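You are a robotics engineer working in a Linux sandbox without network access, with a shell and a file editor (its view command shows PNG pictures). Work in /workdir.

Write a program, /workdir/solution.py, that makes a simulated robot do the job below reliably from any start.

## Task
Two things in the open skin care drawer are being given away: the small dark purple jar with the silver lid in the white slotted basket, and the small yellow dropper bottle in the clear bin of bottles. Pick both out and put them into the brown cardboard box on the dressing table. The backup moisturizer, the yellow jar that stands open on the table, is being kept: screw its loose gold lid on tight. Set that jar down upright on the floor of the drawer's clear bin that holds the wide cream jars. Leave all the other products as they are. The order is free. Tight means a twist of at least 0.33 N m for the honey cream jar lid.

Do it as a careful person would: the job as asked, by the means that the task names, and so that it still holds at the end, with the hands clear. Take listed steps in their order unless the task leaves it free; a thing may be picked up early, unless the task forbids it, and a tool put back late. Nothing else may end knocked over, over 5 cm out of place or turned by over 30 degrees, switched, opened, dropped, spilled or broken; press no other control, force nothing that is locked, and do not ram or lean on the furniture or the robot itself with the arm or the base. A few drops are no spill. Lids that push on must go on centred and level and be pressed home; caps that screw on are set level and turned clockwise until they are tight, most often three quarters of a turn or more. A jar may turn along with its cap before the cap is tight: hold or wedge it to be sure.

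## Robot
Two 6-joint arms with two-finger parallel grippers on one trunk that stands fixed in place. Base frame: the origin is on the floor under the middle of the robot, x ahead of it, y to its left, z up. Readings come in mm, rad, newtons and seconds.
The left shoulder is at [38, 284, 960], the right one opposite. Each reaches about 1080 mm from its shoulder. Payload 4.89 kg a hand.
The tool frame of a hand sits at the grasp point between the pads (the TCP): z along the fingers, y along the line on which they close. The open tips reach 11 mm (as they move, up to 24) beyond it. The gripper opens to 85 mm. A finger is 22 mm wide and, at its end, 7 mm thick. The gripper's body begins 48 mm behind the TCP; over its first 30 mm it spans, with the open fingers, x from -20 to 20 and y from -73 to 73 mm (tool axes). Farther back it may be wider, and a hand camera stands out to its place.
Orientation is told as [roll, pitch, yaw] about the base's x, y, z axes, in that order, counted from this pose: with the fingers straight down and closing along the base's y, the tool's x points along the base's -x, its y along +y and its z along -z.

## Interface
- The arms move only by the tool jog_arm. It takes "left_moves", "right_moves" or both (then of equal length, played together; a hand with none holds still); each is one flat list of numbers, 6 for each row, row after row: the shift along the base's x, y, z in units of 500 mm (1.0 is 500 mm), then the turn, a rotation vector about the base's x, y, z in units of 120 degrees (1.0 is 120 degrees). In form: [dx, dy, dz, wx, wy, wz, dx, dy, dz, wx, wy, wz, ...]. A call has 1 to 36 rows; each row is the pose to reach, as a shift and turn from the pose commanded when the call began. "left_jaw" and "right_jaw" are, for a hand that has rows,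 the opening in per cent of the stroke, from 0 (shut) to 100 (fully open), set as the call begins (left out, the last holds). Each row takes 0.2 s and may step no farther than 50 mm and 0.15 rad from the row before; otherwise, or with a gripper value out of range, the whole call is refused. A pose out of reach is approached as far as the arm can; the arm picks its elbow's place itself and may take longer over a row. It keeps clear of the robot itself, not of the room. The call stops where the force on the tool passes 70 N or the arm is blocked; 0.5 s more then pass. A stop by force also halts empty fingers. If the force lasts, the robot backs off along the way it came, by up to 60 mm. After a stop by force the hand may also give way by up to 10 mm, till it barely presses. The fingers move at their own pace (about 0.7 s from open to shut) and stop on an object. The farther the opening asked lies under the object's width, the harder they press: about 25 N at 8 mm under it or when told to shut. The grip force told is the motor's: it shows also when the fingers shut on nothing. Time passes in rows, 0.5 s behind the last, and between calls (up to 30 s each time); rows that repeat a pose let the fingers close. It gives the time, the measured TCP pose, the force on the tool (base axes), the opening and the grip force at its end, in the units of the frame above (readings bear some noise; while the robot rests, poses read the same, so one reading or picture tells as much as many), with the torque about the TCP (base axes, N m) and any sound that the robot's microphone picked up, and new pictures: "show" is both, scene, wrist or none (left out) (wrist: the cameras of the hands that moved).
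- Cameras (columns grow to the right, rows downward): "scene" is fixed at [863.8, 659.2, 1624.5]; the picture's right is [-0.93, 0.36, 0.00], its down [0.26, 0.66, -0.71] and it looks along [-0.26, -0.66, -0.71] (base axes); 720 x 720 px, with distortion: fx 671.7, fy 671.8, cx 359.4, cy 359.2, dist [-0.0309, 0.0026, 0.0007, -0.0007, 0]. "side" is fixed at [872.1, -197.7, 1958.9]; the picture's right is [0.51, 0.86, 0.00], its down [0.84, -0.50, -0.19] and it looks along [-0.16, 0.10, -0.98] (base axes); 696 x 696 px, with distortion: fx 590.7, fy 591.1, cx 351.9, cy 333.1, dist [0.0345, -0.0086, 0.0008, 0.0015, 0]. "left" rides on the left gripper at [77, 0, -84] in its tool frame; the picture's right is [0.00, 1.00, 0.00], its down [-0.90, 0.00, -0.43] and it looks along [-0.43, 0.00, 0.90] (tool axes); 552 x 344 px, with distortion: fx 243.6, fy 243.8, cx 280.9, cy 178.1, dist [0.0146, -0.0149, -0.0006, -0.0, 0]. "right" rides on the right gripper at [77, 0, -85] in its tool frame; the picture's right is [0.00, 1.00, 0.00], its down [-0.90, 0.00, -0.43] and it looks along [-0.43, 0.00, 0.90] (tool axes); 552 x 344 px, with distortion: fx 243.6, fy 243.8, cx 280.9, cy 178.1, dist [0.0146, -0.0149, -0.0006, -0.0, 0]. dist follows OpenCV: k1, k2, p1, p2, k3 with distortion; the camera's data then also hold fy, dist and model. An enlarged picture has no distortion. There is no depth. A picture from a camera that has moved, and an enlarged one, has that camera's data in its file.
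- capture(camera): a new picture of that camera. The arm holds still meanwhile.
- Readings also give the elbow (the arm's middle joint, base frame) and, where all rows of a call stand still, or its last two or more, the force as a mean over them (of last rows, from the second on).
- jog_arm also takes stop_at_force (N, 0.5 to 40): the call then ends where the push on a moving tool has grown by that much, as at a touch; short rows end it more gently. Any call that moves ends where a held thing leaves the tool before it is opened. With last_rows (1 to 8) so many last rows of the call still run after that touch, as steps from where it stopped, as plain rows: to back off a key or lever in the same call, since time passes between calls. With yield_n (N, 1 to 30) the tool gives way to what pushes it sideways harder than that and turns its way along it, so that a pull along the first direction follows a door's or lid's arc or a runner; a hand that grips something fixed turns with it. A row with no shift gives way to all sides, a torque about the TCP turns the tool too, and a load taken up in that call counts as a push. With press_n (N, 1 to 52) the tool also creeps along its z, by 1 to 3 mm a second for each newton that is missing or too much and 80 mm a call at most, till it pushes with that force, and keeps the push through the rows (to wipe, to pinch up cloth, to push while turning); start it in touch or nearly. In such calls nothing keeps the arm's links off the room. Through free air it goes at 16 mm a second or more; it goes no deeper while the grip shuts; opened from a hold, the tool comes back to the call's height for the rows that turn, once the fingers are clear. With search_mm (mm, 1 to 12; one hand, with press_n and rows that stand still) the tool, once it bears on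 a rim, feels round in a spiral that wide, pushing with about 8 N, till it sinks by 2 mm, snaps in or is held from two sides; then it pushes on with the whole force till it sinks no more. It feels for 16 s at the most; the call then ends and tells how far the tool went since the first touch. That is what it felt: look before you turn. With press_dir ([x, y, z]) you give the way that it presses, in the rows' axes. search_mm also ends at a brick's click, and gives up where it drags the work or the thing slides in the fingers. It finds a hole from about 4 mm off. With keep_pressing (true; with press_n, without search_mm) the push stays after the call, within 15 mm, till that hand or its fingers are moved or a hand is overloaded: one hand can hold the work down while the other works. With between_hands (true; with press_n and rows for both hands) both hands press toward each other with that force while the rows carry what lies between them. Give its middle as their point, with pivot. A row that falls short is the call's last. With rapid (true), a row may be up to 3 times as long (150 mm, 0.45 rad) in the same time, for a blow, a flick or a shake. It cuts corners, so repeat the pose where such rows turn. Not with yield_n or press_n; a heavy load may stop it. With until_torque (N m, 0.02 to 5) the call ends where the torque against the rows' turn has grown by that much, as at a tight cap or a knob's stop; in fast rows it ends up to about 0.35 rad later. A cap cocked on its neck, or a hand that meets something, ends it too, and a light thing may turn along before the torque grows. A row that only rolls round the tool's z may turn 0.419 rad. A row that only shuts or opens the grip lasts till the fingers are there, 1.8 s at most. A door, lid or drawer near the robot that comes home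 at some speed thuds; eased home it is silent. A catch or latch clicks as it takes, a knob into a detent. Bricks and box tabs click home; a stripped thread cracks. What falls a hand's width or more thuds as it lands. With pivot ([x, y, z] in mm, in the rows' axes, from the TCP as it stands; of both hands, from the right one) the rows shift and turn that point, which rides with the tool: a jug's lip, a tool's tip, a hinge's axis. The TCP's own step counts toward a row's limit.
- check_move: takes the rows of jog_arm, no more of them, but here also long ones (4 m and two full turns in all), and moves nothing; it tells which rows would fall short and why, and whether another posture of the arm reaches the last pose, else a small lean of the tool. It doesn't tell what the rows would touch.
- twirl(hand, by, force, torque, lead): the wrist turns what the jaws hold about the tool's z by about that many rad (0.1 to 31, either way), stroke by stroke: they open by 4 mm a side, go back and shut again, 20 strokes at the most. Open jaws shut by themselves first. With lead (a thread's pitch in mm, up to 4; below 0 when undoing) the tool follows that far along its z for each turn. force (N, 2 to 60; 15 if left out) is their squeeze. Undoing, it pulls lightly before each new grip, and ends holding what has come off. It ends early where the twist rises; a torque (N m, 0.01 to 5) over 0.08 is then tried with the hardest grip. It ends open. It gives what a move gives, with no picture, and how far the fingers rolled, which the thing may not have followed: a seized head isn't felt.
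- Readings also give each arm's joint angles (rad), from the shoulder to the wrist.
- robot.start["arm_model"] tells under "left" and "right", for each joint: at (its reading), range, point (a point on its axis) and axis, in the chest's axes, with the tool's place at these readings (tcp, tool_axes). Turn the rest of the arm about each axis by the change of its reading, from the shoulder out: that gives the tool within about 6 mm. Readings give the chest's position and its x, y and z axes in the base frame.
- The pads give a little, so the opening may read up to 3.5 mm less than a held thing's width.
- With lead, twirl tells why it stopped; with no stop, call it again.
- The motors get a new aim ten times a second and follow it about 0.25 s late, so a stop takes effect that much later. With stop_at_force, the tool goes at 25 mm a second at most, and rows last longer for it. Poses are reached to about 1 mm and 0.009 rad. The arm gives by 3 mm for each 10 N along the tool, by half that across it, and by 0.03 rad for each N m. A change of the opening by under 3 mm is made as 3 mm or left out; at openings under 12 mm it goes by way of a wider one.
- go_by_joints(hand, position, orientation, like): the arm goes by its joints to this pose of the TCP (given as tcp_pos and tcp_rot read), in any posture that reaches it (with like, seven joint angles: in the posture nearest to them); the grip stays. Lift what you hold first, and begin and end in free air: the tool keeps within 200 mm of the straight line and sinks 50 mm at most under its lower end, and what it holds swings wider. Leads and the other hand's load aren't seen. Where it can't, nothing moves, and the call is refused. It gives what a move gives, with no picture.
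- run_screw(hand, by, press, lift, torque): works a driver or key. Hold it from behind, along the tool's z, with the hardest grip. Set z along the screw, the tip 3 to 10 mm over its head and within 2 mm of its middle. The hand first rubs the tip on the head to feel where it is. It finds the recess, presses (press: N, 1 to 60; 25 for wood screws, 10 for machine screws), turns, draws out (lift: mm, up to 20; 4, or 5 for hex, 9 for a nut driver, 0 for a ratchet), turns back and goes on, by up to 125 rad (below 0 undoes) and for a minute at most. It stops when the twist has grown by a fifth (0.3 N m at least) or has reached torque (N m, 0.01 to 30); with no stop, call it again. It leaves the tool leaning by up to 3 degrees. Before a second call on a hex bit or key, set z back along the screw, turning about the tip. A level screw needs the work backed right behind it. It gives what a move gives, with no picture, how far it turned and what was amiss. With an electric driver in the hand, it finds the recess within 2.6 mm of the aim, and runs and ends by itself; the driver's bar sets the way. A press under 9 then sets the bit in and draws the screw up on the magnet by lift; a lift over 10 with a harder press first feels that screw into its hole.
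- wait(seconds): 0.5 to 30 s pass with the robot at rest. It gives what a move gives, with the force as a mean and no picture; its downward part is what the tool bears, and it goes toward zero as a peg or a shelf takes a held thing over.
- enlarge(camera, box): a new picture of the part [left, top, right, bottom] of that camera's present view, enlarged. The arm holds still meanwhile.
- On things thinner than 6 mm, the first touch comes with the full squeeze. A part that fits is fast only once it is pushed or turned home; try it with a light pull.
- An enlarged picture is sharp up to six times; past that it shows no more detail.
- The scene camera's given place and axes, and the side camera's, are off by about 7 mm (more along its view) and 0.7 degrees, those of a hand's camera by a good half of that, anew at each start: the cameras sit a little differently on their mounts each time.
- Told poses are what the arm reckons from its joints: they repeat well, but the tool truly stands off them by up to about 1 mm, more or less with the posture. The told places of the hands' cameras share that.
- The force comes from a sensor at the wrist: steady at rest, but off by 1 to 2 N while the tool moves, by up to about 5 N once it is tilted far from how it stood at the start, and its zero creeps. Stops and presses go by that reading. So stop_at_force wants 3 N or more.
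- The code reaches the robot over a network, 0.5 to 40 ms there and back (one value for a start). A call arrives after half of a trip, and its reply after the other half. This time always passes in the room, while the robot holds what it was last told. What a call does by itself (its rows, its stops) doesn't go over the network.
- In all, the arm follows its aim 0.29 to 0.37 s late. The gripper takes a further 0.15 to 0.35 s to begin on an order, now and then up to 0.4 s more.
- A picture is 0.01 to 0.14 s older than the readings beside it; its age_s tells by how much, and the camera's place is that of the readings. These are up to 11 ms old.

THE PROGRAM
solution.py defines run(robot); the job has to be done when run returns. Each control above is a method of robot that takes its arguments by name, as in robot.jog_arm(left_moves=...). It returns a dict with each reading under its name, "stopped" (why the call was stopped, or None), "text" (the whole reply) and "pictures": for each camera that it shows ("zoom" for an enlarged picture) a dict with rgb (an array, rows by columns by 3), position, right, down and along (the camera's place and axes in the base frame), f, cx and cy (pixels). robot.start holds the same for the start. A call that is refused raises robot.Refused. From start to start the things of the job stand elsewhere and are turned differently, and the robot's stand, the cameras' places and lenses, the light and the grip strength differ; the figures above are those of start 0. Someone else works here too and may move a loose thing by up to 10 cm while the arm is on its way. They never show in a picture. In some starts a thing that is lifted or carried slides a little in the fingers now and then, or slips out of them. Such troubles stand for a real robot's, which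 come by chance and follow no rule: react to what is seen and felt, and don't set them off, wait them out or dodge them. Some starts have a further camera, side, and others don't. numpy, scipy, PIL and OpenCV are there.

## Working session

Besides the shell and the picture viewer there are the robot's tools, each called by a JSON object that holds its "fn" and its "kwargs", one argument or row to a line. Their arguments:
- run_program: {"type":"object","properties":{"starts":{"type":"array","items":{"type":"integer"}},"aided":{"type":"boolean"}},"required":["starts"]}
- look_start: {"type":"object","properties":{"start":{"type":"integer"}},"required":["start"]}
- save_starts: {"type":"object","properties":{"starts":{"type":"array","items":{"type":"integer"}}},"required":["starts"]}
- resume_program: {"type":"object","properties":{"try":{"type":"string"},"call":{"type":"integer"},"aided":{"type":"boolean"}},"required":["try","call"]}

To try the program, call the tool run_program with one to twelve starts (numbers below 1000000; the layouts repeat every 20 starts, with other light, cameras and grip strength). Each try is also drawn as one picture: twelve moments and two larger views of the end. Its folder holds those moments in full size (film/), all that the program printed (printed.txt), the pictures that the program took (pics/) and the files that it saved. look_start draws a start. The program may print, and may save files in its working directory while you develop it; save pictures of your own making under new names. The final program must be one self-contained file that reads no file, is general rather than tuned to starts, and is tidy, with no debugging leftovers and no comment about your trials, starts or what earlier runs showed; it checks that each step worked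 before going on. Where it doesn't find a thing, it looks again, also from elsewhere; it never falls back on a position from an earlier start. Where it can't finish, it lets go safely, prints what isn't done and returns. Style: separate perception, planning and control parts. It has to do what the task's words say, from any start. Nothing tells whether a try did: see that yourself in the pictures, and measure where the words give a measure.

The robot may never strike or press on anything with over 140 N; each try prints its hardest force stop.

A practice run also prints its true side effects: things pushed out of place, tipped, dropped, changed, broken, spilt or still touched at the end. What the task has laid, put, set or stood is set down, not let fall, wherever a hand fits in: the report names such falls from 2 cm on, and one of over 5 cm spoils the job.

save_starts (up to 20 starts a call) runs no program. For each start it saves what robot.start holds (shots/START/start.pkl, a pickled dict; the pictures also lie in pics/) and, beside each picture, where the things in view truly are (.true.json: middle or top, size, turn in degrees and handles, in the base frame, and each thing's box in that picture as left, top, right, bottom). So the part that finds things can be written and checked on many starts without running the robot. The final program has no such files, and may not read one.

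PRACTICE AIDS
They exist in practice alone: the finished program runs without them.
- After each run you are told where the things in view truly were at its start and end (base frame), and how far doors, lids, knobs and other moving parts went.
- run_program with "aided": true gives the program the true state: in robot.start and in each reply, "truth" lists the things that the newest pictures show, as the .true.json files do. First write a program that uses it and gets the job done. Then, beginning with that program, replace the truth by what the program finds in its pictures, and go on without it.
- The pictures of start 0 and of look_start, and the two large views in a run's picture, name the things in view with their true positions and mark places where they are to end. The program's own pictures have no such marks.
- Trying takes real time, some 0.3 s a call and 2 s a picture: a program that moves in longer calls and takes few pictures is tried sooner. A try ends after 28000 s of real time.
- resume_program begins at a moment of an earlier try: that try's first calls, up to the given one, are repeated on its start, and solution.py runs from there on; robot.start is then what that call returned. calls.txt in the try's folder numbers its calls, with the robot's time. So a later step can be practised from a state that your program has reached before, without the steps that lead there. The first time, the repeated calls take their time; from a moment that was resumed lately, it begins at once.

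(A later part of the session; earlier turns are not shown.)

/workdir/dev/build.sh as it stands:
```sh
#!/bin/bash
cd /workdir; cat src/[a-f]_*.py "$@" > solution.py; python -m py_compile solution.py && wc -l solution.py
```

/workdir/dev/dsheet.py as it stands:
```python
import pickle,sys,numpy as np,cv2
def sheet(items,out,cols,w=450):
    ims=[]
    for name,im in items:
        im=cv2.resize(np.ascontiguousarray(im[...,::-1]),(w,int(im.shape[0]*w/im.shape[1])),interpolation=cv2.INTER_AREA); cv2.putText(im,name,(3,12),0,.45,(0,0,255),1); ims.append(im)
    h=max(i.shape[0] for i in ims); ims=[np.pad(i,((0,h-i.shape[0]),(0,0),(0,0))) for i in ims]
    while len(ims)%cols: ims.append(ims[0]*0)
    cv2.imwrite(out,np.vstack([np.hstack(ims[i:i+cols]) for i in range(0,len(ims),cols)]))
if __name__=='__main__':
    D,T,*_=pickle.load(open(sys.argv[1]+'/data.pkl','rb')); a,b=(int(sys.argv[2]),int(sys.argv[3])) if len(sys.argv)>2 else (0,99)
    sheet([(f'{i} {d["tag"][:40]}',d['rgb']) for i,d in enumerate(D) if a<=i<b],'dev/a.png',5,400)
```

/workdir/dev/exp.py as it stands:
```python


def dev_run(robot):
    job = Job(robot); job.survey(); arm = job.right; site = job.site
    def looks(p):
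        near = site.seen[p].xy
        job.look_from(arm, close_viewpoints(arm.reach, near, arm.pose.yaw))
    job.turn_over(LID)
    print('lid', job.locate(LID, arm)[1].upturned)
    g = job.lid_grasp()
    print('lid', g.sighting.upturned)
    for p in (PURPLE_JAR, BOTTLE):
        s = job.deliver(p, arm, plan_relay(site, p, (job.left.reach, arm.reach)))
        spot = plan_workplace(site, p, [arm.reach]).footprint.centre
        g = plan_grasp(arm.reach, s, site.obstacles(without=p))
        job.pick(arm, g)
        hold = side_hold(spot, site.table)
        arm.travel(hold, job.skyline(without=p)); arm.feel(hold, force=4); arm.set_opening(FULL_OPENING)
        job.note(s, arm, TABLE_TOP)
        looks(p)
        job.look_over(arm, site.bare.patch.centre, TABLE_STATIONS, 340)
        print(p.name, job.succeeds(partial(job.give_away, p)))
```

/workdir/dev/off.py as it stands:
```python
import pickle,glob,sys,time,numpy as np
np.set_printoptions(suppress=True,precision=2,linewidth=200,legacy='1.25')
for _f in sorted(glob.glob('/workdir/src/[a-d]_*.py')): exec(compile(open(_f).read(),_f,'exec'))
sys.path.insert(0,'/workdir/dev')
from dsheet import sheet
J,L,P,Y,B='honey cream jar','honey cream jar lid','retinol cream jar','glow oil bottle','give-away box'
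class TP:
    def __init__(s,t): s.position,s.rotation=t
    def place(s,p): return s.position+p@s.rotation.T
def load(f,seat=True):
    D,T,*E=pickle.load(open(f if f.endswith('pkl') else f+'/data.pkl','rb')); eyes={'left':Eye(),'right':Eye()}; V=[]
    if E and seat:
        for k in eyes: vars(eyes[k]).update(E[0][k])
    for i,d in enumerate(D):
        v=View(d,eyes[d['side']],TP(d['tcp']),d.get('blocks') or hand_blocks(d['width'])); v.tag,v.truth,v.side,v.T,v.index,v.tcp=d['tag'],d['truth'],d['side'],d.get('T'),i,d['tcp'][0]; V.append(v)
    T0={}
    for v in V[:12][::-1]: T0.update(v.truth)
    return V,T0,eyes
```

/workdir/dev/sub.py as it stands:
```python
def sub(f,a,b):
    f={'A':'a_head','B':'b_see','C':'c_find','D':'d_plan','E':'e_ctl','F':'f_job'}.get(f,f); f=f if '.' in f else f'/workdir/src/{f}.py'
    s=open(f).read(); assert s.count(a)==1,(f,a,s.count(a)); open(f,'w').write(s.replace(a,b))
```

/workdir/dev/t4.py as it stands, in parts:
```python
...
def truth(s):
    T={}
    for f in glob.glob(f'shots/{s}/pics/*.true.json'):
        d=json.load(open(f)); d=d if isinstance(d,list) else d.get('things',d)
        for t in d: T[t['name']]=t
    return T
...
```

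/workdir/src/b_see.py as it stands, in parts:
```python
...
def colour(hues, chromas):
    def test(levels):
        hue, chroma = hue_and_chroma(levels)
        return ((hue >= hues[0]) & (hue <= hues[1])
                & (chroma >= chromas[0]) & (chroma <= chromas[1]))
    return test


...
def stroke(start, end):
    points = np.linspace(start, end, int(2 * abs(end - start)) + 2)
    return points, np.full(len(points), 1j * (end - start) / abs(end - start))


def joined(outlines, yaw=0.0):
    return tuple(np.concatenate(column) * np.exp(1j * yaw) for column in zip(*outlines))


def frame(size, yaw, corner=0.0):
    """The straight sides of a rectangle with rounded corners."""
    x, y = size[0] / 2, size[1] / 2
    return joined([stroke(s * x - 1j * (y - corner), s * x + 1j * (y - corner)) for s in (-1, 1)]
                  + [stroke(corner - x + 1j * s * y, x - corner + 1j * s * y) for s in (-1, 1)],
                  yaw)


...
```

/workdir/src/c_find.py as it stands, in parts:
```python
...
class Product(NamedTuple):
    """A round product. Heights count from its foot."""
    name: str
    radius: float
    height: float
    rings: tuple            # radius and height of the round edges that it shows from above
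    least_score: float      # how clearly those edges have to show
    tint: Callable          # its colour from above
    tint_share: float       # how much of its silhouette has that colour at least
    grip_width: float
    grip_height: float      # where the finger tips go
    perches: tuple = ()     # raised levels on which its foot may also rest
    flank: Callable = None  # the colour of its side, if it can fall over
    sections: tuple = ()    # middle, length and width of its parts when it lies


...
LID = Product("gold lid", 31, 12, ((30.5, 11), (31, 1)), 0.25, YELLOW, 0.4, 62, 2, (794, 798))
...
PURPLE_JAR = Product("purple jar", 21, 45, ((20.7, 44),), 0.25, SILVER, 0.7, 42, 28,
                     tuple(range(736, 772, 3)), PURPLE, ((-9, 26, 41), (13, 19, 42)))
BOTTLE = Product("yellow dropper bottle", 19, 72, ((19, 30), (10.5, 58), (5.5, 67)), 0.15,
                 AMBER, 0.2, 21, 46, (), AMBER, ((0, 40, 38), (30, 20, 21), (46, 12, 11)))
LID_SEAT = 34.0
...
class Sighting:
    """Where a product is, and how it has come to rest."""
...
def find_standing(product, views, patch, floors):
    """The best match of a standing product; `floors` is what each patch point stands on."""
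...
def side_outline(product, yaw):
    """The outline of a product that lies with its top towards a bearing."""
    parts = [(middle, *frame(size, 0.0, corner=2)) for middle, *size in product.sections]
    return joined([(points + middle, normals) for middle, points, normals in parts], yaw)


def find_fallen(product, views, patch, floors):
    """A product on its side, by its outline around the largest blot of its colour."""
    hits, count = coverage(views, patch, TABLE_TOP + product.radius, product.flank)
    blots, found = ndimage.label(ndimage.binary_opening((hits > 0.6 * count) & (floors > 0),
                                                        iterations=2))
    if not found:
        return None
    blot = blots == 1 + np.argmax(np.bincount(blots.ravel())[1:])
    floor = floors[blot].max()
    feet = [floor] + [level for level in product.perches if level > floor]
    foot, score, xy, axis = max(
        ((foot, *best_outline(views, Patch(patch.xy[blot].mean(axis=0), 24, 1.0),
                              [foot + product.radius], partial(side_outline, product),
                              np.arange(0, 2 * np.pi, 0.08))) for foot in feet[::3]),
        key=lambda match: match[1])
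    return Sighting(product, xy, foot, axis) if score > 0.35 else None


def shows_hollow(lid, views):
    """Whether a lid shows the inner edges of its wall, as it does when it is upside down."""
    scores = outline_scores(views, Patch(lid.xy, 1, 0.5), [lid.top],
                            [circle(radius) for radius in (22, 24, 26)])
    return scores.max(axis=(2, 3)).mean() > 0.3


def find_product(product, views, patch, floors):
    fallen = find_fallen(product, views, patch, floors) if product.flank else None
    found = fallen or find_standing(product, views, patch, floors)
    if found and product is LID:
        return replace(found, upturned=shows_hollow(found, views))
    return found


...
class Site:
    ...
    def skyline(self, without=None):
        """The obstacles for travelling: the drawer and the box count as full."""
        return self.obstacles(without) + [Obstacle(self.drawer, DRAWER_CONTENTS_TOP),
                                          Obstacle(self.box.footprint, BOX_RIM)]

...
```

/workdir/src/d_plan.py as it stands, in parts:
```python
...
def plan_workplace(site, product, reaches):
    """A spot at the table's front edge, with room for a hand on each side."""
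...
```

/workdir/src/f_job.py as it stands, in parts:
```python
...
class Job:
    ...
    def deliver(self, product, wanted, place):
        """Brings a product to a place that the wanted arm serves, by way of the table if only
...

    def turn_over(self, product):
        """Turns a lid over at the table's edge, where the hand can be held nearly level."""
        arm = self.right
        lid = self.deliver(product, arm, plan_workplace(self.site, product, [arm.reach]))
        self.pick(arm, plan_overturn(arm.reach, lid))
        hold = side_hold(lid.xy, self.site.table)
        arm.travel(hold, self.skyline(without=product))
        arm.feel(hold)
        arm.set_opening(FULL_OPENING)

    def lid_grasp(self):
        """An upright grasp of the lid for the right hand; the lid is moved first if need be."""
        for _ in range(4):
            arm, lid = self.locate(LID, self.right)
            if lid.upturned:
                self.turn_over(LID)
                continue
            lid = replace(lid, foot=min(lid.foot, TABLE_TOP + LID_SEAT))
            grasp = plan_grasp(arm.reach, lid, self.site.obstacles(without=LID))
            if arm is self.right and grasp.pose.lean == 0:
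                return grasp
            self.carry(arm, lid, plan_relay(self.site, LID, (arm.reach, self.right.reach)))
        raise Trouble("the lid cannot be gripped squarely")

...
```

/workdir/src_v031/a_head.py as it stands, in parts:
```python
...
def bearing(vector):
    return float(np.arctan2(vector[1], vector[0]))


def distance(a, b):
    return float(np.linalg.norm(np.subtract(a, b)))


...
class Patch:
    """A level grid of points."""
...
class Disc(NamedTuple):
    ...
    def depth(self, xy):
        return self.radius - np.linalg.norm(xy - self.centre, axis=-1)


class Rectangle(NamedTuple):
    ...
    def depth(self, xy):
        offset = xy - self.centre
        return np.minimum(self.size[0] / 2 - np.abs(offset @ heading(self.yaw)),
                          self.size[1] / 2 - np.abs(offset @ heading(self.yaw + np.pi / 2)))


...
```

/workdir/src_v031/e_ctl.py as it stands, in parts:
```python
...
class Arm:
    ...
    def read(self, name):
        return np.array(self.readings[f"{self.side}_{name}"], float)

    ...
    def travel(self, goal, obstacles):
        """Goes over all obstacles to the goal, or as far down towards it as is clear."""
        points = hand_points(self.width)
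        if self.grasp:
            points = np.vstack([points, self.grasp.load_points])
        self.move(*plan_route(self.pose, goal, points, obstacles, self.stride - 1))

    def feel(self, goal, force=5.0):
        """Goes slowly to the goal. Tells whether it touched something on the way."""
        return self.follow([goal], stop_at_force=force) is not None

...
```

```bash
cd /workdir; cat > /tmp/e.py <<'E'
exec(open('dev/sub.py').read())
sub('C','''    """The outline of a product that lies with its top towards a bearing."""
    parts = [(middle, *frame(size, 0.0, corner=2)) for middle, *size in product.sections]
    return joined([(points + middle, normals) for middle, points, normals in parts], yaw)
''','''    """The long sides of a product that lies with its top towards a bearing."""
    return joined([stroke(start + side * radius, end + side * radius)
                   for start, end, radius in product.sections for side in (-1j, 1j)], yaw)
''')
sub('C','''    """A product on its side, by its outline around the largest blot of its colour."""
''','''    """A product on its side: around the largest blot of its colour, its long sides then
    show much better than its rings."""
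''')
sub('C','''    floor = floors[blot].max()
    feet = [floor] + [level for level in product.perches if level > floor]
    foot, score, xy, axis = max(
        ((foot, *best_outline(views, Patch(patch.xy[blot].mean(axis=0), 24, 1.0),
                              [foot + product.radius], partial(side_outline, product),
                              np.arange(0, 2 * np.pi, 0.08))) for foot in feet[::3]),
        key=lambda match: match[1])
    return Sighting(product, xy, foot, axis) if score > 0.35 else None
''','''    near, floor = Patch(patch.xy[blot].mean(axis=0), 24, 1.0), floors[blot].max()
    feet = np.arange(floor, max([floor, *product.perches]) + 1, 12)
    matches = [(*best_outline(views, near, [foot + product.radius], partial(side_outline, product),
                              np.arange(0, 2 * np.pi, 0.08)), foot) for foot in feet]
    score, xy, axis, foot = max(matches, key=lambda match: match[0])
    upright = ring_scores(product, views, near, feet).max()
    return Sighting(product, xy, foot, axis) if score > max(0.33, 1.4 * upright) else None
''')
sub('C','((-9, 26, 41), (13, 19, 42)))','((-20, 2, 20.5), (3, 22, 21)))')
sub('C','((0, 40, 38), (30, 20, 21), (46, 12, 11)))','((-17, 17, 19), (21, 39, 10.5), (42, 50, 5.5)))')
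sub('C','# middle, length and width of its parts when it lies','# start, end and radius of its parts along its axis')
E
python /tmp/e.py; cat > dev/t31.py <<'E'
exec(open('/workdir/dev/off.py').read())
_bo=best_outline; last=[]
def best_outline(*a):
    r=_bo(*a); last.append(r[0]); return r
_rs=ring_scores; up=[]
def ring_scores(*a):
    r=_rs(*a); up.append(r.max()); return r
for f in sorted(sum((glob.glob(a) for a in sys.argv[1:]),[])):
    V,T,e=load(f); out=[]
    for a,b in zip(V,V[1:]):
        if not(a.tag.startswith(('locate','looks')) and a.tag==b.tag and a.side==b.side and abs(a.tcp[2]-936)<5 and distance(a.tcp,b.tcp)<100): continue
        for name,p in ((Y,BOTTLE),(P,PURPLE_JAR)):
            t=b.truth.get(name) or a.truth.get(name); mid=(a.tcp+b.tcp)[:2]/2
            if not t or distance(mid,t['centre'][:2])>50: continue
            patch=Patch(mid,130,1.5); z=t['foot_top_z'][0]; fl=733. if z<750 else (760. if z<762 else 764.)
            floors=np.full(patch.shape,fl); last.clear(); up.clear()
            for o in (J,L,P,Y):
                u=b.truth.get(o) or a.truth.get(o)
                if o!=name and u: floors[Disc(u['centre'][:2],39 if o in(J,L) else 29).depth(patch.xy)>0]=0
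            r=find_fallen(p,[a,b],patch,floors)
            if last: out.append('%s%s:%.2f/%.2f'%(name[0],'*' if t['tilt']>45 else '',max(last),up[0])+('' if not r else ' (%s %.0f)'%(np.round(r.xy-t['centre'][:2]),(np.degrees(r.axis)-t['yaw']+90+90)%180-90)))
    print(f[5:],*out)
E
python dev/t31.py runs/027_start107 'runs/031_*' 'runs/032_*' 'runs/033_*'
```

```text
027_start107 g:0.35/0.53 g:0.28/0.59 g*:0.53/0.23 ([1. 3.] 5) g*:0.53/0.21 ([-1.  6.] 5) g*:0.66/0.16 ([-1. -6.] 2)
031_start121 g:0.37/0.56 g:0.41/0.53 g:0.36/0.60
031_start122 g:0.37/0.51 g:0.43/0.55 g:0.40/0.58
031_start123 g:0.38/0.57 g:0.36/0.57 g:0.36/0.56 g:0.34/0.54 g:0.39/0.59
031_start124 g:0.39/0.55 g:0.37/0.59
031_start125 g:0.38/0.51 g:0.34/0.60 g:0.29/0.62
031_start126 g:0.37/0.54 g:0.53/0.52 g:0.29/0.58
031_start127 g:0.39/0.56 g:0.45/0.52 g:0.39/0.57
031_start128 g:0.41/0.56 g:0.36/0.60 g:0.35/0.58
031_start129 g:0.41/0.57 g:0.33/0.56 g:0.38/0.58
031_start130 g:0.39/0.54 g:0.32/0.61 g:0.28/0.60
031_start131 g:0.41/0.54 g:0.40/0.56 g:0.36/0.59 g:0.28/0.63
031_start132 g:0.38/0.51 g:0.32/0.55 g:0.37/0.56
032_start133 g:0.37/0.57 g:0.43/0.54 g:0.30/0.60
032_start134 g:0.38/0.52 g:0.40/0.55 g:0.27/0.56
032_start135 g:0.37/0.54 g:0.33/0.54
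032_start136 g:0.40/0.51 g:0.30/0.60 g:0.29/0.60
032_start137 g:0.39/0.56 g:0.39/0.59 g:0.41/0.60
032_start138 g:0.37/0.52 g:0.30/0.58 g:0.38/0.58
032_start139 g:0.37/0.50 g:0.49/0.54 g:0.43/0.56
032_start140 g:0.38/0.55 g:0.38/0.52 g:0.37/0.53 g:0.50/0.57 g:0.38/0.60
032_start141 g:0.38/0.59 g:0.36/0.56 g:0.35/0.61
032_start142 g:0.37/0.53 g:0.38/0.53 g:0.34/0.61 g*:0.58/0.23 ([-0.  6.] -1) g*:0.58/0.23 ([-0.  6.] -1) g*:0.58/0.23 ([0. 6.] -1) g*:0.58/0.22 ([1. 5.] -1)
032_start143 g:0.36/0.55 g:0.52/0.55 g:0.35/0.60
032_start144 g:0.38/0.56 g:0.39/0.54
033_start18 r*:0.52/0.26 ([-1. -1.] 7) r*:0.52/0.26 ([ 0. -0.] 7) r*:0.45/0.29 ([-1. -1.] 7) r*:0.45/0.30 ([-2. -1.] 4) r*:0.46/0.29 ([-3. -1.] 4) r*:0.45/0.30 ([-2. -1.] 4) r*:0.45/0.29 ([-1. -1.] 4) r*:0.44/0.29 ([-2. -1.] 4) g:0.37/0.58 g:0.36/0.56 g:0.30/0.57 g*:0.56/0.22 ([ 5. -1.] -2) g*:0.56/0.22 ([ 7. -1.] -2) g*:0.58/0.18 ([ 5. -1.] -2) g*:0.56/0.19 ([ 6. -1.] -2) g*:0.64/0.18 ([ 5. -2.] -1)
033_start5 r:0.49/0.21 ([105.  21.] -10) r*:0.44/0.24 ([-0. -1.] -5) r*:0.47/0.24 ([-1. -1.] -5) r*:0.47/0.24 ([-4. -1.] -4) g:0.38/0.54 g:0.46/0.57 g*:0.66/0.22 ([4. 2.] 1) g*:0.67/0.21 ([4. 2.] 1) g*:0.67/0.16 ([3. 1.] 1) g*:0.62/0.17 ([ 3. -1.] -2) g*:0.65/0.16 ([4. 0.] -2) g*:0.74/0.18 ([ 0. -5.] 0)
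```

```bash
cd /workdir; grep -n "PIC" runs/033_start5/log.txt | sed -n 30,40p; python dev/dsheet.py runs/033_start5 30 40
```

```text
125:85   PIC 29 pick/pick/carry/deliver
133:93   PIC 30 locate/deliver/dev_run
135:95   PIC 31 locate/deliver/dev_run
144:98   PIC 32 pick/pick/dev_run/run
152:105   PIC 33 looks/dev_run/run
154:107   PIC 34 looks/dev_run/run
156:109   PIC 35 dev_run/run
158:111   PIC 36 dev_run/run
160:113   PIC 37 dev_run/run
162:115   PIC 38 dev_run/run
164:117   PIC 39 dev_run/run
```

View /workdir/dev/a.png

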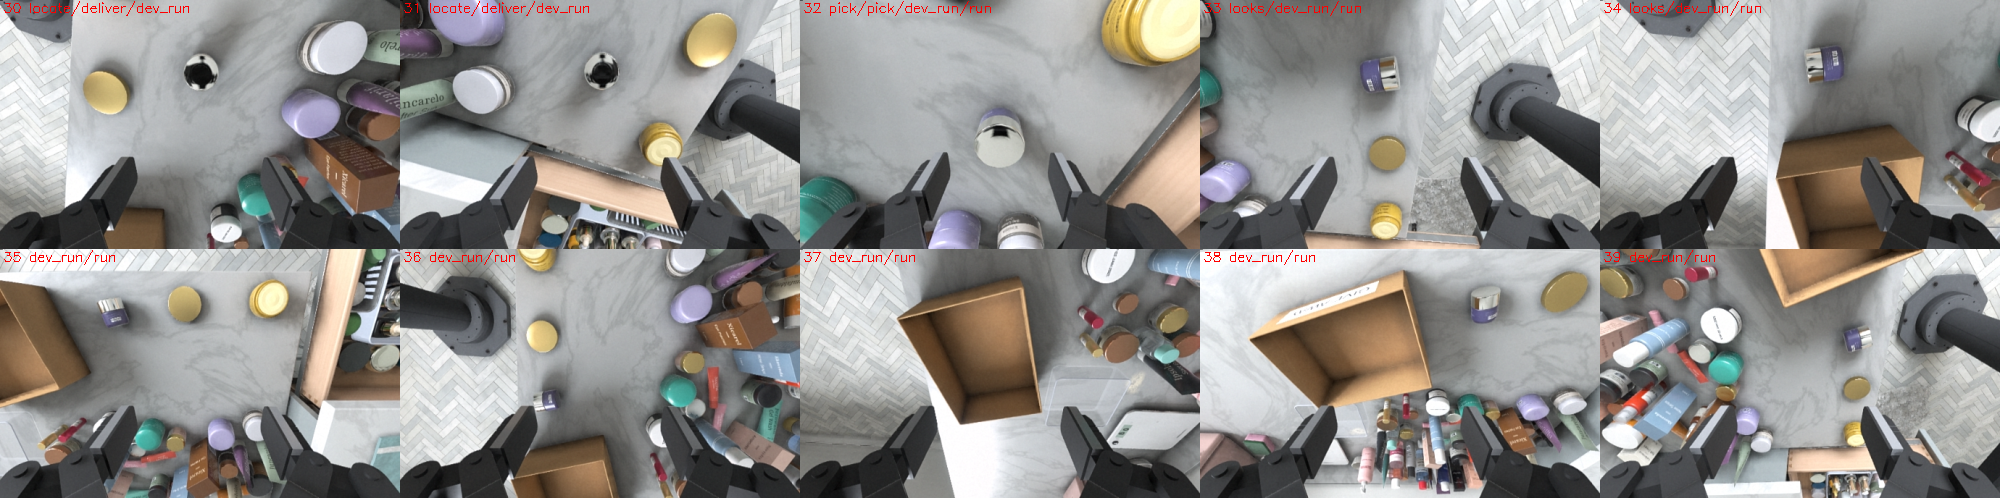

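```bash
cd /workdir; cat > /tmp/e.py <<'E'
exec(open('dev/sub.py').read())
sub('C','''    fallen = find_fallen(product, views, patch, floors) if product.flank else None
    found = fallen or find_standing(product, views, patch, floors)
    if found and product is LID:
        return replace(found, upturned=shows_hollow(found, views))
    return found
''','''    found = find_standing(product, views, patch, floors)
    fallen = product.flank and find_fallen(product, views, patch, floors)
    if fallen and (found is None or distance(found.xy, fallen.xy) < product.height):
        return fallen
    if found and product is LID:
        return replace(found, upturned=shows_hollow(found, views))
    return found
''')
sub('F','''    def turn_over(self, product):
        """Turns a lid over at the table's edge, where the hand can be held nearly level."""
        arm = self.right
        lid = self.deliver(product, arm, plan_workplace(self.site, product, [arm.reach]))
''','''    def turn_lid_over(self):
        """Turns the lid over at the table's edge, where the hand can be held nearly level."""
        arm = self.right
        lid = self.deliver(LID, arm, plan_workplace(self.site, LID, [arm.reach]))
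''')
sub('F','''        arm.travel(hold, self.skyline(without=product))
        arm.feel(hold)
''','''        arm.travel(hold, self.skyline(without=LID))
        arm.feel(hold)
''')
sub('F','self.turn_over(LID)','self.turn_lid_over()')
sub('dev/exp.py','job.turn_over(LID)','job.turn_lid_over()')
E
python /tmp/e.py; dev/build.sh dev/tail.py dev/exp.py; grep -n "find_box\|^[0-9]* [0-9.]* right" runs/033_start18/log.txt | sed -n 60,110p | cut -c1-200
```

```text
1601 solution.py
145:101 261.6 right 1 {'right_jaw': 100.0} [ 717.7 -690.9  792.5] [0.26 1.31 0.  ] miss 1.1 w 85.2 g 0.0 F [-1.4 -0.3 -0.1] T [ 0.02 -0.05 -0.01]
146:102 266.5 right 21 {} [ 742.4 -653.5  936.3] [0.99 0.01 0.  ] miss 0.3 w 85.2 g 0.1 F [-0.5  0.  -1.2] T [ 0.02 -0.08  0.  ]
148:104 273.0 right 29 {} [ 693.4 -728.6  935.9] [-2.16 -0.    0.  ] miss 0.4 w 85.2 g 0.0 F [-0.7  1.3 -0.6] T [-0.15 -0.1   0.  ]
150:106 278.7 right 25 {} [ 759.9  -49.4 1037. ] [ 0.  -0.1 -0. ] miss 1.1 w 85.2 g 0.0 F [-1.3  0.9 -0.5] T [-0.09 -0.2   0.  ]
152:108 282.8 right 17 {} [ 802.9 -139.4 1035. ] [-1.5  -0.25 -0.  ] miss 0.8 w 85.2 g 0.1 F [-1.1  1.4 -0.9] T [-0.14 -0.17 -0.02]
154:110 285.7 right 11 {} [ 794.8 -345.1 1025.3] [-1.5  0.2  0. ] miss 0.6 w 85.2 g 0.0 F [-0.4  0.6  0.2] T [-0.05 -0.06  0.01]
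156:112 289.8 right 17 {} [ 680.6 -349.8 1017.5] [-0.01  0.3   0.  ] miss 0.5 w 85.2 g 0.2 F [-0.1  0.  -0.4] T [ 0.03 -0.02  0.01]
158:114 293.9 right 17 {} [ 795.8 -263.6 1029.3] [1.5  0.14 0.  ] miss 0.6 w 85.2 g 0.1 F [-1.3  0.5 -0.7] T [-0.05 -0.19 -0.02]
160:116 297.8 right 16 {} [ 741.8 -653.1  935.8] [0.99 0.   0.  ] miss 0.7 w 85.2 g 0.0 F [-0.6  0.3 -0.4] T [-0.01 -0.09  0.  ]
162:118 304.3 right 29 {} [ 693.8 -728.6  936.4] [-2.15 -0.    0.  ] miss 0.9 w 85.2 g 0.2 F [-1.   0.6 -0.8] T [-0.06 -0.13  0.01]
168:120 306.4 right 6 {} [ 721.9 -703.9  935.8] [-2.1  -0.   -0.01] miss 0.7 w 85.2 g 0.0 F [-0.6 -0.3 -0.7] T [ 0.06 -0.09  0.01]
170:122 312.9 right 29 {} [ 767.  -627.5  935.8] [ 1.04 -0.    0.  ] miss 0.5 w 85.2 g 0.1 F [-1.1  0.1 -0.8] T [ 0.01 -0.17  0.01]
178:124 315.0 right 1 {'right_jaw': 82.35} [ 767.  -627.5  935.8] [ 1.04 -0.    0.  ] miss 0.0 w 70.5 g 0.0 F [-1.2 -0.1 -0.5] T [ 0.04 -0.17  0.01]
179:125 317.3 right 8 {} [ 751.5 -663.   840.7] [0.68 0.   0.  ] miss 0.5 w 70.5 g 0.1 F [-0.4  0.5 -0.2] T [-0.02 -0.05  0.01]
183:127 322.6 right 23 {} [ 780.7 -483.2 1076.8] [-1.5  -0.25 -0.  ] miss 0.9 w 70.5 g 0.1 F [-1.   0.4 -0.5] T [-0.02 -0.15 -0.03]
185:129 327.3 right 20 {} [ 683.3 -446.2 1062.4] [ 0.   0.2 -0. ] miss 0.5 w 70.5 g 0.1 F [-0.5  0.2  0.3] T [ 0.01 -0.06 -0.01]
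187:131 332.0 right 20 {} [ 780.2 -408.3 1075.9] [ 1.5  -0.25  0.  ] miss 0.6 w 70.5 g 0.1 F [-0.8  0.7  0.1] T [-0.07 -0.14  0.02]
191:    find_box 0.2s [ 796.8  -385.78] 139.8 true [797.0, -386.0, 805.0] -40.0
192:133 335.2 right 12 {} [ 773.9 -624.3  936.1] [ 1.05 -0.    0.  ] miss 0.4 w 70.5 g 0.0 F [0.  1.3 0.3] T [-0.15  0.01 -0.01]
194:135 341.8 right 29 {} [ 728.6 -701.7  936.4] [-2.09 -0.    0.  ] miss 0.5 w 70.5 g 0.0 F [ 0.5  0.6 -1. ] T [-0.05  0.08 -0.01]
202:137 347.2 right 20 {} [ 756.3 -658.6  840.9] [-0.22 -0.   -0.01] miss 0.7 w 70.5 g 0.1 F [-0.4 -0.1 -0.6] T [ 0.03 -0.07  0.01]
206:139 351.1 right 16 {} [ 798.6 -423.3 1076. ] [-1.5  -0.25 -0.  ] miss 0.9 w 70.5 g 0.0 F [-0.6 -0.7 -1.4] T [ 0.15 -0.1  -0.03]
208:141 355.6 right 19 {} [ 702.4 -385.6 1062.9] [-0.   0.2  0. ] miss 0.7 w 70.5 g 0.0 F [0.3 0.5 0. ] T [-0.05  0.04 -0.02]
210:143 360.3 right 20 {} [ 799.1 -348.9 1075.8] [ 1.5  -0.25  0.  ] miss 0.6 w 70.5 g 0.0 F [-0.7  0.  -0.7] T [-0.01 -0.11  0.  ]
214:    find_box 0.2s [ 796.64 -385.35] 139.8 true [797.0, -386.0, 805.0] -40.0
215:145 363.8 right 13 {} [ 777.7 -620.   935.9] [ 1.06 -0.    0.  ] miss 0.2 w 70.5 g 0.0 F [-0.6  1.7 -0.5] T [-0.22 -0.09  0.  ]
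217:147 370.3 right 29 {} [ 733.6 -697.4  936.6] [-2.09  0.    0.  ] miss 0.8 w 70.5 g 0.1 F [ 0.2  0.7 -0.9] T [-0.08  0.03  0.01]
225:149 375.8 right 20 {} [ 755.6 -658.6  840.5] [-0.21 -0.    0.  ] miss 0.6 w 70.5 g 0.0 F [-0.7  0.7 -0.9] T [-0.06 -0.09  0.01]
229:151 379.7 right 16 {} [ 799.6 -422.9 1076.5] [-1.5  -0.24 -0.01] miss 0.7 w 70.5 g 0.1 F [-0.9  0.7 -0.8] T [-0.06 -0.11 -0.03]
231:153 384.4 right 20 {} [ 701.1 -385.2 1062.4] [-0.01  0.19  0.01] miss 0.6 w 70.5 g 0.0 F [-0.2 -0.2 -0.6] T [ 0.04 -0.05  0.01]
233:155 389.1 right 20 {} [ 799.5 -348.4 1075.8] [ 1.5  -0.25 -0.  ] miss 0.4 w 70.5 g 0.1 F [-0.9  0.1 -0.9] T [-0.01 -0.14  0.02]
237:    find_box 0.2s [ 796.77 -385.21] 139.8 true [797.0, -386.0, 805.0] -40.0
238:157 392.5 right 13 {} [ 778.2 -619.2  936. ] [ 1.06 -0.    0.  ] miss 0.5 w 70.5 g 0.0 F [ 0.1  1.6 -0.5] T [-0.18  0.02  0.  ]
240:159 399.1 right 29 {} [ 733.6 -697.7  936.3] [-2.09 -0.    0.01] miss 0.4 w 70.5 g 0.0 F [-1.   1.5 -0.9] T [-0.18 -0.13  0.  ]
248:161 404.5 right 20 {} [ 755.2 -659.7  841. ] [-0.21 -0.    0.  ] miss 0.2 w 70.5 g 0.0 F [-0.2 -0.1 -0.5] T [ 0.04 -0.04  0.  ]
252:163 408.4 right 16 {} [ 799.4 -422.1 1075.7] [-1.5  -0.24 -0.01] miss 0.5 w 70.5 g 0.0 F [-0.5  0.1 -0.2] T [ 0.02 -0.07 -0.02]
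254:165 413.1 right 20 {} [ 701.9 -385.2 1062.8] [0.01 0.2  0.  ] miss 0.2 w 70.5 g 0.0 F [-0.5  0.2 -0.2] T [ 0.01 -0.07  0.  ]
256:167 417.6 right 19 {} [ 798.9 -348.2 1076.6] [ 1.5  -0.25 -0.  ] miss 0.9 w 70.5 g 0.1 F [-0.9  0.8 -1.4] T [-0.12 -0.12  0.02]
260:    find_box 0.2s [ 796.89 -385.53] 139.8 true [797.0, -386.0, 805.0] -40.0
261:169 421.3 right 14 {} [ 777.2 -620.7  935.4] [1.06 0.   0.  ] miss 0.8 w 70.5 g 0.0 F [-0.9  0.3 -0.8] T [-0.01 -0.13  0.  ]
263:171 427.8 right 29 {} [ 733.7 -698.8  936.5] [-2.09 -0.    0.  ] miss 0.8 w 70.5 g 0.0 F [-0.8  0.8 -0.5] T [-0.08 -0.11  0.01]
271:173 433.0 right 19 {} [ 755.3 -659.4  841.1] [-0.21  0.   -0.  ] miss 0.9 w 70.5 g 0.1 F [-1.2  0.4 -1. ] T [-0.02 -0.17  0.  ]
275:175 436.9 right 16 {} [ 799.9 -423.  1075.7] [-1.5  -0.25 -0.  ] miss 0.5 w 70.5 g 0.1 F [-1.1  0.7 -1.6] T [-0.02 -0.15 -0.04]
277:177 441.6 right 20 {} [ 701.9 -385.3 1062.6] [0.  0.2 0. ] miss 0.3 w 70.5 g 0.0 F [ 0.1  0.6 -0.8] T [-0.04  0.   -0.02]
279:179 446.3 right 20 {} [ 799.5 -348.5 1076.4] [ 1.5  -0.25  0.01] miss 0.5 w 70.5 g 0.0 F [-0.5  0.3 -0.7] T [-0.02 -0.09  0.01]
283:    find_box 0.2s [ 796.67 -385.39] 139.8 true [797.0, -386.0, 805.0] -40.0
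284:181 450.0 right 14 {} [ 778.1 -620.5  936.2] [ 1.05 -0.   -0.  ] miss 0.2 w 70.5 g 0.0 F [-0.4  0.9 -1. ] T [-0.09 -0.05  0.  ]
286:183 456.5 right 29 {} [ 734.8 -698.2  935.7] [-2.09  0.    0.  ] miss 0.8 w 70.5 g 0.0 F [-0.2  0.6 -0.8] T [-0.03 -0.03  0.  ]
294:185 461.7 right 19 {} [ 757.  -660.4  840.8] [-0.22 -0.   -0.  ] miss 0.6 w 70.5 g 0.1 F [-0.4  0.7  0.1] T [-0.05 -0.07  0.  ]
300:187 466.1 right 18 {} [ 489.9 -420.6 1100. ] [ 0. -0.  0.] miss 0.4 w 70.5 g 0.1 F [-0.5 -0.5 -1.7] T [ 0.11 -0.08 -0.01]
337:211 530.8 right 19 {} [815.2 -94.3 935.7] [-1.27  0.    0.01] miss 0.7 w 70.5 g 0.1 F [-0.9  0.4 -0.4] T [-0.01 -0.13  0.01]
```

```bash
cd /workdir; cat > dev/t32.py <<'E'
import pickle,glob,sys,numpy as np
for f in sorted(sum((glob.glob(a) for a in sys.argv[1:]),[])):
    try: D,T,*E=pickle.load(open(f+'/data.pkl','rb'))
    except Exception as e: continue
    last=None; out=[]
    for i,d in enumerate(D):
        t=d.get('truth',{}).get('give-away box')
        if not t: continue
        c=np.array(t['centre'][:2])
        if last is not None and np.linalg.norm(c-last[1])>5: out.append(f"{last[0]}->{i} {d['tag'][:30]} {c-last[1]}")
        last=(i,c)
    if out: print(f,out)
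E
python dev/t32.py 'runs/02*' 'runs/03*'
```

```text
runs/033_start18 ['43->44 pick/pick/carry/deliver [19. 60.]']
```

{"fn": "run_program", "kwargs": {
  "starts": [18,7,11],
  "aided": true
}}

```text
start 18: the program ran to its end; ended at 503 s after 195 calls; force stops 0; side effects: none; picture: runs/034_start18/film.png
truly, at the start (base frame, mm): retinol cream jar middle [707.0, 129.0, 779.0], turned 0.0 degrees; give-away box middle [778.0, -446.0, 805.0], turned -40.0 degrees; glow oil bottle middle [767.0, 288.0, 757.0], turned -90.0 degrees; honey cream jar middle [712.0, 8.0, 780.0], turned -87.0 degrees; cream bin top [568.0, 285.0, 734.0], turned -90.0 degrees; neck cream jar lid middle [527.0, 210.0, 790.0], turned -90.0 degrees; rose lotion bottle cap middle [619.0, 196.0, 807.0], turned -90.0 degrees; vitamin serum bottle cap middle [671.0, 233.0, 802.0], turned -90.0 degrees; renewing serum bottle dropper middle [672.0, 197.0, 786.0], turned -90.0 degrees; neck cream jar middle [527.0, 210.0, 764.0], turned -90.0 degrees; cream spatula middle [600.0, 306.0, 780.0], turned -62.0 degrees; essence bottle cap middle [715.0, 201.0, 809.0], turned -90.0 degrees; plumping cream jar lid middle [600.0, 306.0, 771.0], turned -90.0 degrees; rose lotion bottle middle [619.0, 196.0, 768.0], turned -90.0 degrees; lip scrub jar lid middle [642.0, 147.0, 775.0], turned 111.0 degrees; day lotion bottle cap middle [731.0, 292.0, 813.0], turned -90.0 degrees
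truly, at the end (base frame, mm): retinol cream jar middle [776.0, -441.0, 785.0], turned 77.0 degrees; give-away box middle [778.0, -446.0, 805.0], turned -40.0 degrees; glow oil bottle middle [845.0, -487.0, 781.0], turned -133.0 degrees; honey cream jar middle [712.0, 8.0, 780.0], turned -87.0 degrees; cream bin top [568.0, 285.0, 734.0], turned -90.0 degrees; glow oil bottle dropper middle [832.0, -475.0, 779.0], turned -133.0 degrees; lip balm stick cap middle [990.0, -440.0, 816.0], turned -90.0 degrees; retinol cream jar lid middle [761.0, -440.0, 785.0], turned 77.0 degrees; lip balm stick cap middle [1010.0, -490.0, 816.0], turned -70.0 degrees; lip balm stick middle [990.0, -440.0, 792.0], turned -90.0 degrees; expired clay mask jar lid middle [990.0, -360.0, 798.0], turned -90.0 degrees; lip balm stick middle [1010.0, -490.0, 792.0], turned -70.0 degrees; expired clay mask jar middle [990.0, -360.0, 781.0], turned -90.0 degrees; face lotion bottle cap middle [1084.0, -354.0, 882.0], turned -42.0 degrees; cooling gel jar lid middle [1067.0, -493.0, 798.0], turned -22.0 degrees; lip salve pot lid middle [1055.0, -420.0, 777.0], turned -60.0 degrees
lid True
lid False
purple jar True
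yellow dropper bottle True

start 7: the program ran to its end; ended at 501 s after 194 calls; force stops 0; side effects: none; picture: runs/034_start7/film.png
truly, at the start (base frame, mm): retinol cream jar middle [657.0, 179.0, 779.0], turned 0.0 degrees; give-away box middle [756.0, -476.0, 805.0], turned 93.0 degrees; glow oil bottle middle [717.0, 338.0, 757.0], turned -90.0 degrees; honey cream jar middle [753.0, 72.0, 780.0], turned -167.0 degrees; cream bin top [518.0, 335.0, 734.0], turned -90.0 degrees; rose lotion bottle cap middle [569.0, 246.0, 807.0], turned -90.0 degrees; renewing serum bottle dropper middle [622.0, 247.0, 786.0], turned -90.0 degrees; vitamin serum bottle cap middle [621.0, 283.0, 802.0], turned -90.0 degrees; essence bottle cap middle [665.0, 251.0, 809.0], turned -90.0 degrees; retinol cream jar lid middle [657.0, 179.0, 794.0], turned 0.0 degrees; neck cream jar lid middle [477.0, 260.0, 790.0], turned -90.0 degrees; day lotion bottle cap middle [681.0, 342.0, 813.0], turned -90.0 degrees; peptide serum bottle dropper middle [668.0, 295.0, 783.0], turned -90.0 degrees; lip scrub jar lid middle [592.0, 197.0, 775.0], turned 111.0 degrees; rose lotion bottle middle [569.0, 246.0, 768.0], turned -90.0 degrees; black serum bottle dropper middle [718.0, 249.0, 781.0], turned -89.0 degrees
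truly, at the end (base frame, mm): retinol cream jar middle [758.0, -474.0, 785.0], turned -26.0 degrees; give-away box middle [756.0, -476.0, 805.0], turned 93.0 degrees; glow oil bottle middle [709.0, -532.0, 781.0], turned -8.0 degrees; honey cream jar middle [753.0, 72.0, 780.0], turned -167.0 degrees; cream bin top [518.0, 335.0, 734.0], turned -90.0 degrees; glow oil bottle dropper middle [707.0, -515.0, 779.0], turned -8.0 degrees; retinol cream jar lid middle [750.0, -487.0, 785.0], turned -26.0 degrees; lip balm stick cap middle [960.0, -440.0, 816.0], turned -70.0 degrees; barrier cream jar lid middle [546.0, 415.0, 776.0], turned -90.0 degrees; cream spatula middle [550.0, 356.0, 780.0], turned -62.0 degrees; lip balm stick cap middle [940.0, -390.0, 816.0], turned -90.0 degrees; lip balm stick middle [960.0, -440.0, 792.0], turned -70.0 degrees; plumping cream jar lid middle [550.0, 356.0, 771.0], turned -90.0 degrees; square bin middle [990.0, -580.0, 787.0], turned -87.0 degrees; lip balm stick middle [940.0, -390.0, 792.0], turned -90.0 degrees; neck cream jar lid middle [477.0, 260.0, 790.0], turned -90.0 degrees
lid True
lid False
purple jar True
yellow dropper bottle True

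start 11: the program ran to its end; ended at 866 s after 334 calls; force stops 0; side effects: none; picture: runs/034_start11/film.png
truly, at the start (base frame, mm): retinol cream jar middle [707.0, 179.0, 779.0], turned 0.0 degrees; give-away box middle [768.0, -365.0, 805.0], turned -113.0 degrees; glow oil bottle middle [767.0, 338.0, 757.0], turned -90.0 degrees; honey cream jar middle [702.0, 45.0, 780.0], turned -29.0 degrees; cream bin top [568.0, 335.0, 734.0], turned -90.0 degrees; rose lotion bottle cap middle [619.0, 246.0, 807.0], turned -90.0 degrees; neck cream jar lid middle [527.0, 260.0, 790.0], turned -90.0 degrees; renewing serum bottle dropper middle [672.0, 247.0, 786.0], turned -90.0 degrees; vitamin serum bottle cap middle [671.0, 283.0, 802.0], turned -90.0 degrees; neck cream jar middle [527.0, 260.0, 764.0], turned -90.0 degrees; essence bottle cap middle [715.0, 251.0, 809.0], turned -90.0 degrees; lip scrub jar lid middle [642.0, 197.0, 775.0], turned 111.0 degrees; rose lotion bottle middle [619.0, 246.0, 768.0], turned -90.0 degrees; lip care stick middle [537.0, 191.0, 750.0], turned -96.0 degrees; lip shine stick middle [546.0, 207.0, 750.0], turned 92.0 degrees; cream spatula middle [600.0, 356.0, 780.0], turned -62.0 degrees
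truly, at the end (base frame, mm): retinol cream jar middle [746.0, -631.0, 781.0], turned -75.0 degrees; give-away box middle [768.0, -365.0, 805.0], turned -113.0 degrees; glow oil bottle middle [876.0, -502.0, 777.0], turned -108.0 degrees; honey cream jar middle [702.0, 45.0, 780.0], turned -29.0 degrees; cream bin top [568.0, 335.0, 734.0], turned -90.0 degrees; glow oil bottle dropper middle [892.0, -508.0, 775.0], turned -108.0 degrees; lip balm stick cap middle [1010.0, -440.0, 816.0], turned -70.0 degrees; retinol cream jar lid middle [732.0, -634.0, 781.0], turned -75.0 degrees; lip balm stick cap middle [990.0, -390.0, 816.0], turned -90.0 degrees; lip balm stick middle [1010.0, -440.0, 792.0], turned -70.0 degrees; square bin middle [1040.0, -580.0, 787.0], turned -87.0 degrees; lip balm stick middle [990.0, -390.0, 792.0], turned -90.0 degrees; cooling gel jar lid middle [1067.0, -443.0, 798.0], turned -22.0 degrees; cooling gel jar middle [1067.0, -443.0, 780.0], turned -22.0 degrees; expired clay mask jar lid middle [990.0, -310.0, 798.0], turned -90.0 degrees; travel bottle cap middle [1120.0, -430.0, 835.0], turned -90.0 degrees
lid True
lid False
@ 151 pic 56 Trouble: the fingers met something beside the purple jar.
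@ 166 pic 62 Trouble: the fingers met something beside the purple jar.
@ 181 pic 68 Trouble: the fingers met something beside the purple jar.
@ 196 pic 74 Trouble: the fingers met something beside the purple jar.
@ 211 pic 80 Trouble: the fingers met something beside the purple jar.
@ 226 pic 86 Trouble: the fingers met something beside the purple jar.
@ 226 pic 86 Trouble: the purple jar did not get to its place.
purple jar False
@ 284 pic 108 Trouble: the fingers find no room around the yellow dropper bottle.
@ 294 pic 113 Trouble: the fingers find no room around the yellow dropper bottle.
@ 304 pic 118 Trouble: the fingers find no room around the yellow dropper bottle.
@ 314 pic 123 Trouble: the fingers find no room around the yellow dropper bottle.
@ 324 pic 128 Trouble: the fingers find no room around the yellow dropper bottle.
@ 334 pic 133 Trouble: the fingers find no room around the yellow dropper bottle.
@ 334 pic 133 Trouble: the yellow dropper bottle did not get to its place.
yellow dropper bottle False
```

```bash
cd /workdir; grep -n "find_fallen\|plan_grasp\|TROUBLE\|stop" runs/034_start11/log.txt | sed -n 14,60p | cut -c1-260; python - <<'E'
import pickle,sys
sys.path.insert(0,'dev')
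from dsheet import sheet
D,T,*_=pickle.load(open('runs/034_start11/data.pkl','rb'))
sheet([(f'{i} {D[i]["tag"][:40]}',D[i]['rgb']) for i in (53,54,55,103,106,107)],'dev/a.png',3,552)
E
```

```text
138:    plan_grasp 0.0s [826.6   -8.9  810.02] yaw 0.34 lean 0.0 opening 70.0
143:98 260.4 right 1 {'stop_at_force': 6.0} [826.7  -9.  809.5] [ 0.33  0.   -0.  ] miss 0.5 w 70.4 g 0.2 F [ 0.1 -0.1  0.5] T [-0.01  0.03  0.  ]
147:102 274.6 right 3 {'stop_at_force': 4} [ 718.  -638.2  792.5] [ 0.26  1.31 -0.  ] miss 14.5 w 41.6 g 40.0 F [ 0.6  0.8 -3.2] T [ 0.17 -0.33 -0.09] stopped in row 3 (right hand): the force on the tool changed by as much as was asked; the commanded pose now 
169:    find_fallen 0.0s purple jar pics [40, 41] [ 745.62 -630.01] foot 760.0 axis 0.32 err [-0.38  0.99] dz 7 tilt 89
176:    find_fallen 0.0s purple jar None
183:    find_fallen 0.0s purple jar None
199:    find_fallen 0.1s purple jar pics [46, 47, 48, 49, 50] [ 748.1  -596.18] foot 760.0 axis 1.2 err [ 2.1  34.82] dz 7 tilt 89
205:    find_fallen 0.0s purple jar None
212:    find_fallen 0.0s purple jar None
214:    plan_grasp 0.8s [708.5  191.3  784.42] yaw 1.21 lean -0.15 opening 52.0
218:151 396.2 left 3 {'stop_at_force': 6.0} [708.  191.9 802.7] [ 1.21 -0.14  0.  ] miss 18.3 w 50.9 g 0.2 F [-1.2  0.1  2.1] T [ 0.03 -0.03 -0.01] stopped in row 3 (left hand): the force on the tool changed by as much as was asked; the commanded pose now lies
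219:TROUBLE the fingers met something beside the purple jar 
236:    find_fallen 0.0s purple jar None
238:    plan_grasp 0.8s [707.5  188.3  784.42] yaw 1.20 lean -0.15 opening 52.0
242:166 440.2 left 3 {'stop_at_force': 6.0} [707.8 188.3 802.4] [ 1.2  -0.15 -0.  ] miss 18.0 w 50.9 g 0.0 F [-0.7  0.1  1.7] T [ 0.03  0.02 -0.01] stopped in row 3 (left hand): the force on the tool changed by as much as was asked; the commanded pose now lies
243:TROUBLE the fingers met something beside the purple jar 
260:    find_fallen 0.0s purple jar None
262:    plan_grasp 0.8s [707.5  188.8  783.02] yaw 1.05 lean 0.0 opening 52.0
266:181 483.8 left 3 {'stop_at_force': 6.0} [708.3 188.3 801.4] [ 1.05  0.01 -0.  ] miss 18.4 w 50.9 g 0.1 F [-1.   0.2  1.8] T [ 0.02  0.   -0.01] stopped in row 3 (left hand): the force on the tool changed by as much as was asked; the commanded pose now lies
267:TROUBLE the fingers met something beside the purple jar 
284:    find_fallen 0.0s purple jar None
286:    plan_grasp 0.8s [708.5  191.8  784.42] yaw 1.21 lean -0.15 opening 52.0
290:196 527.8 left 3 {'stop_at_force': 6.0} [708.8 191.6 803. ] [ 1.21 -0.15  0.  ] miss 18.6 w 50.9 g 0.0 F [-0.5 -0.2  1.1] T [ 0.04 -0.02 -0.02] stopped in row 3 (left hand): the force on the tool changed by as much as was asked; the commanded pose now lies
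291:TROUBLE the fingers met something beside the purple jar 
308:    find_fallen 0.0s purple jar None
310:    plan_grasp 0.8s [708.5  191.8  784.42] yaw 1.21 lean -0.15 opening 52.0
314:211 571.7 left 3 {'stop_at_force': 6.0} [708.9 191.5 802.4] [ 1.21 -0.15 -0.  ] miss 18.0 w 50.9 g 0.0 F [-0.6  0.7  1.7] T [-0.06  0.06 -0.04] stopped in row 3 (left hand): the force on the tool changed by as much as was asked; the commanded pose now lies
315:TROUBLE the fingers met something beside the purple jar 
332:    find_fallen 0.0s purple jar None
334:    plan_grasp 0.8s [707.5  188.8  783.02] yaw 1.05 lean 0.0 opening 52.0
338:226 615.3 left 3 {'stop_at_force': 6.0} [707.3 189.3 801.4] [ 1.06 -0.   -0.  ] miss 18.4 w 50.9 g 0.1 F [-0.7 -0.3  1. ] T [ 0.06 -0.03 -0.02] stopped in row 3 (left hand): the force on the tool changed by as much as was asked; the commanded pose now lies
339:TROUBLE the fingers met something beside the purple jar 
340:TROUBLE the purple jar did not get to its place 
348:    find_fallen 0.0s yellow dropper bottle None
350:    plan_grasp 0.9s [767.   336.3  802.93] yaw -0.08 lean 0.0 opening 31.0
355:234 634.9 left 3 {'stop_at_force': 6.0} [766.5 336.  802.8] [-0.07 -0.    0.  ] miss 0.6 w 30.7 g 0.0 F [ 0.1 -0.6  0.5] T [ 0.08  0.02 -0.02]
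358:237 644.1 left 2 {'stop_at_force': 5.0} [826.5  -9.9 829.1] [-0.06  0.    0.  ] miss 6.2 w 21.1 g 34.3 F [ 0.4 -0.3  0.3] T [ 0.03  0.03 -0.01] stopped in row 2 (left hand): the force on the tool changed by as much as was asked; the commanded pose now lies
367:    find_fallen 0.0s yellow dropper bottle None
369:    plan_grasp 0.0s [828.    -9.9  829.93] yaw 0.48 lean 0.0 opening 49.0
374:247 669.5 right 2 {'stop_at_force': 6.0} [827.8  -9.8 830.1] [0.49 0.   0.  ] miss 0.3 w 49.3 g 0.1 F [0.6 0.1 1.2] T [-0.05  0.1   0.01]
378:251 682.7 right 3 {'stop_at_force': 4} [ 718.1 -638.2  831.9] [ 0.27  1.31 -0.01] miss 53.9 w 21.1 g 40.5 F [ 0.9  1.  -2.8] T [ 0.14 -0.23 -0.11] stopped in row 2 (right hand): the force on the tool changed by as much as was asked; the commanded pose now 
399:    find_fallen 0.0s yellow dropper bottle None
415:    find_fallen 0.1s yellow dropper bottle None
422:    find_fallen 0.0s yellow dropper bottle pics [106, 107] [ 872.19 -499.45] foot 760.0 axis 5.92 err [-3.81  2.55] dz 11 tilt 95
423:TROUBLE the fingers find no room around the yellow dropper bottle 
439:    find_fallen 0.0s yellow dropper bottle pics [111, 112] [ 873.   -499.78] foot 760.0 axis 5.92 err [-3.    2.22] dz 11 tilt 95
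440:TROUBLE the fingers find no room around the yellow dropper bottle 
```

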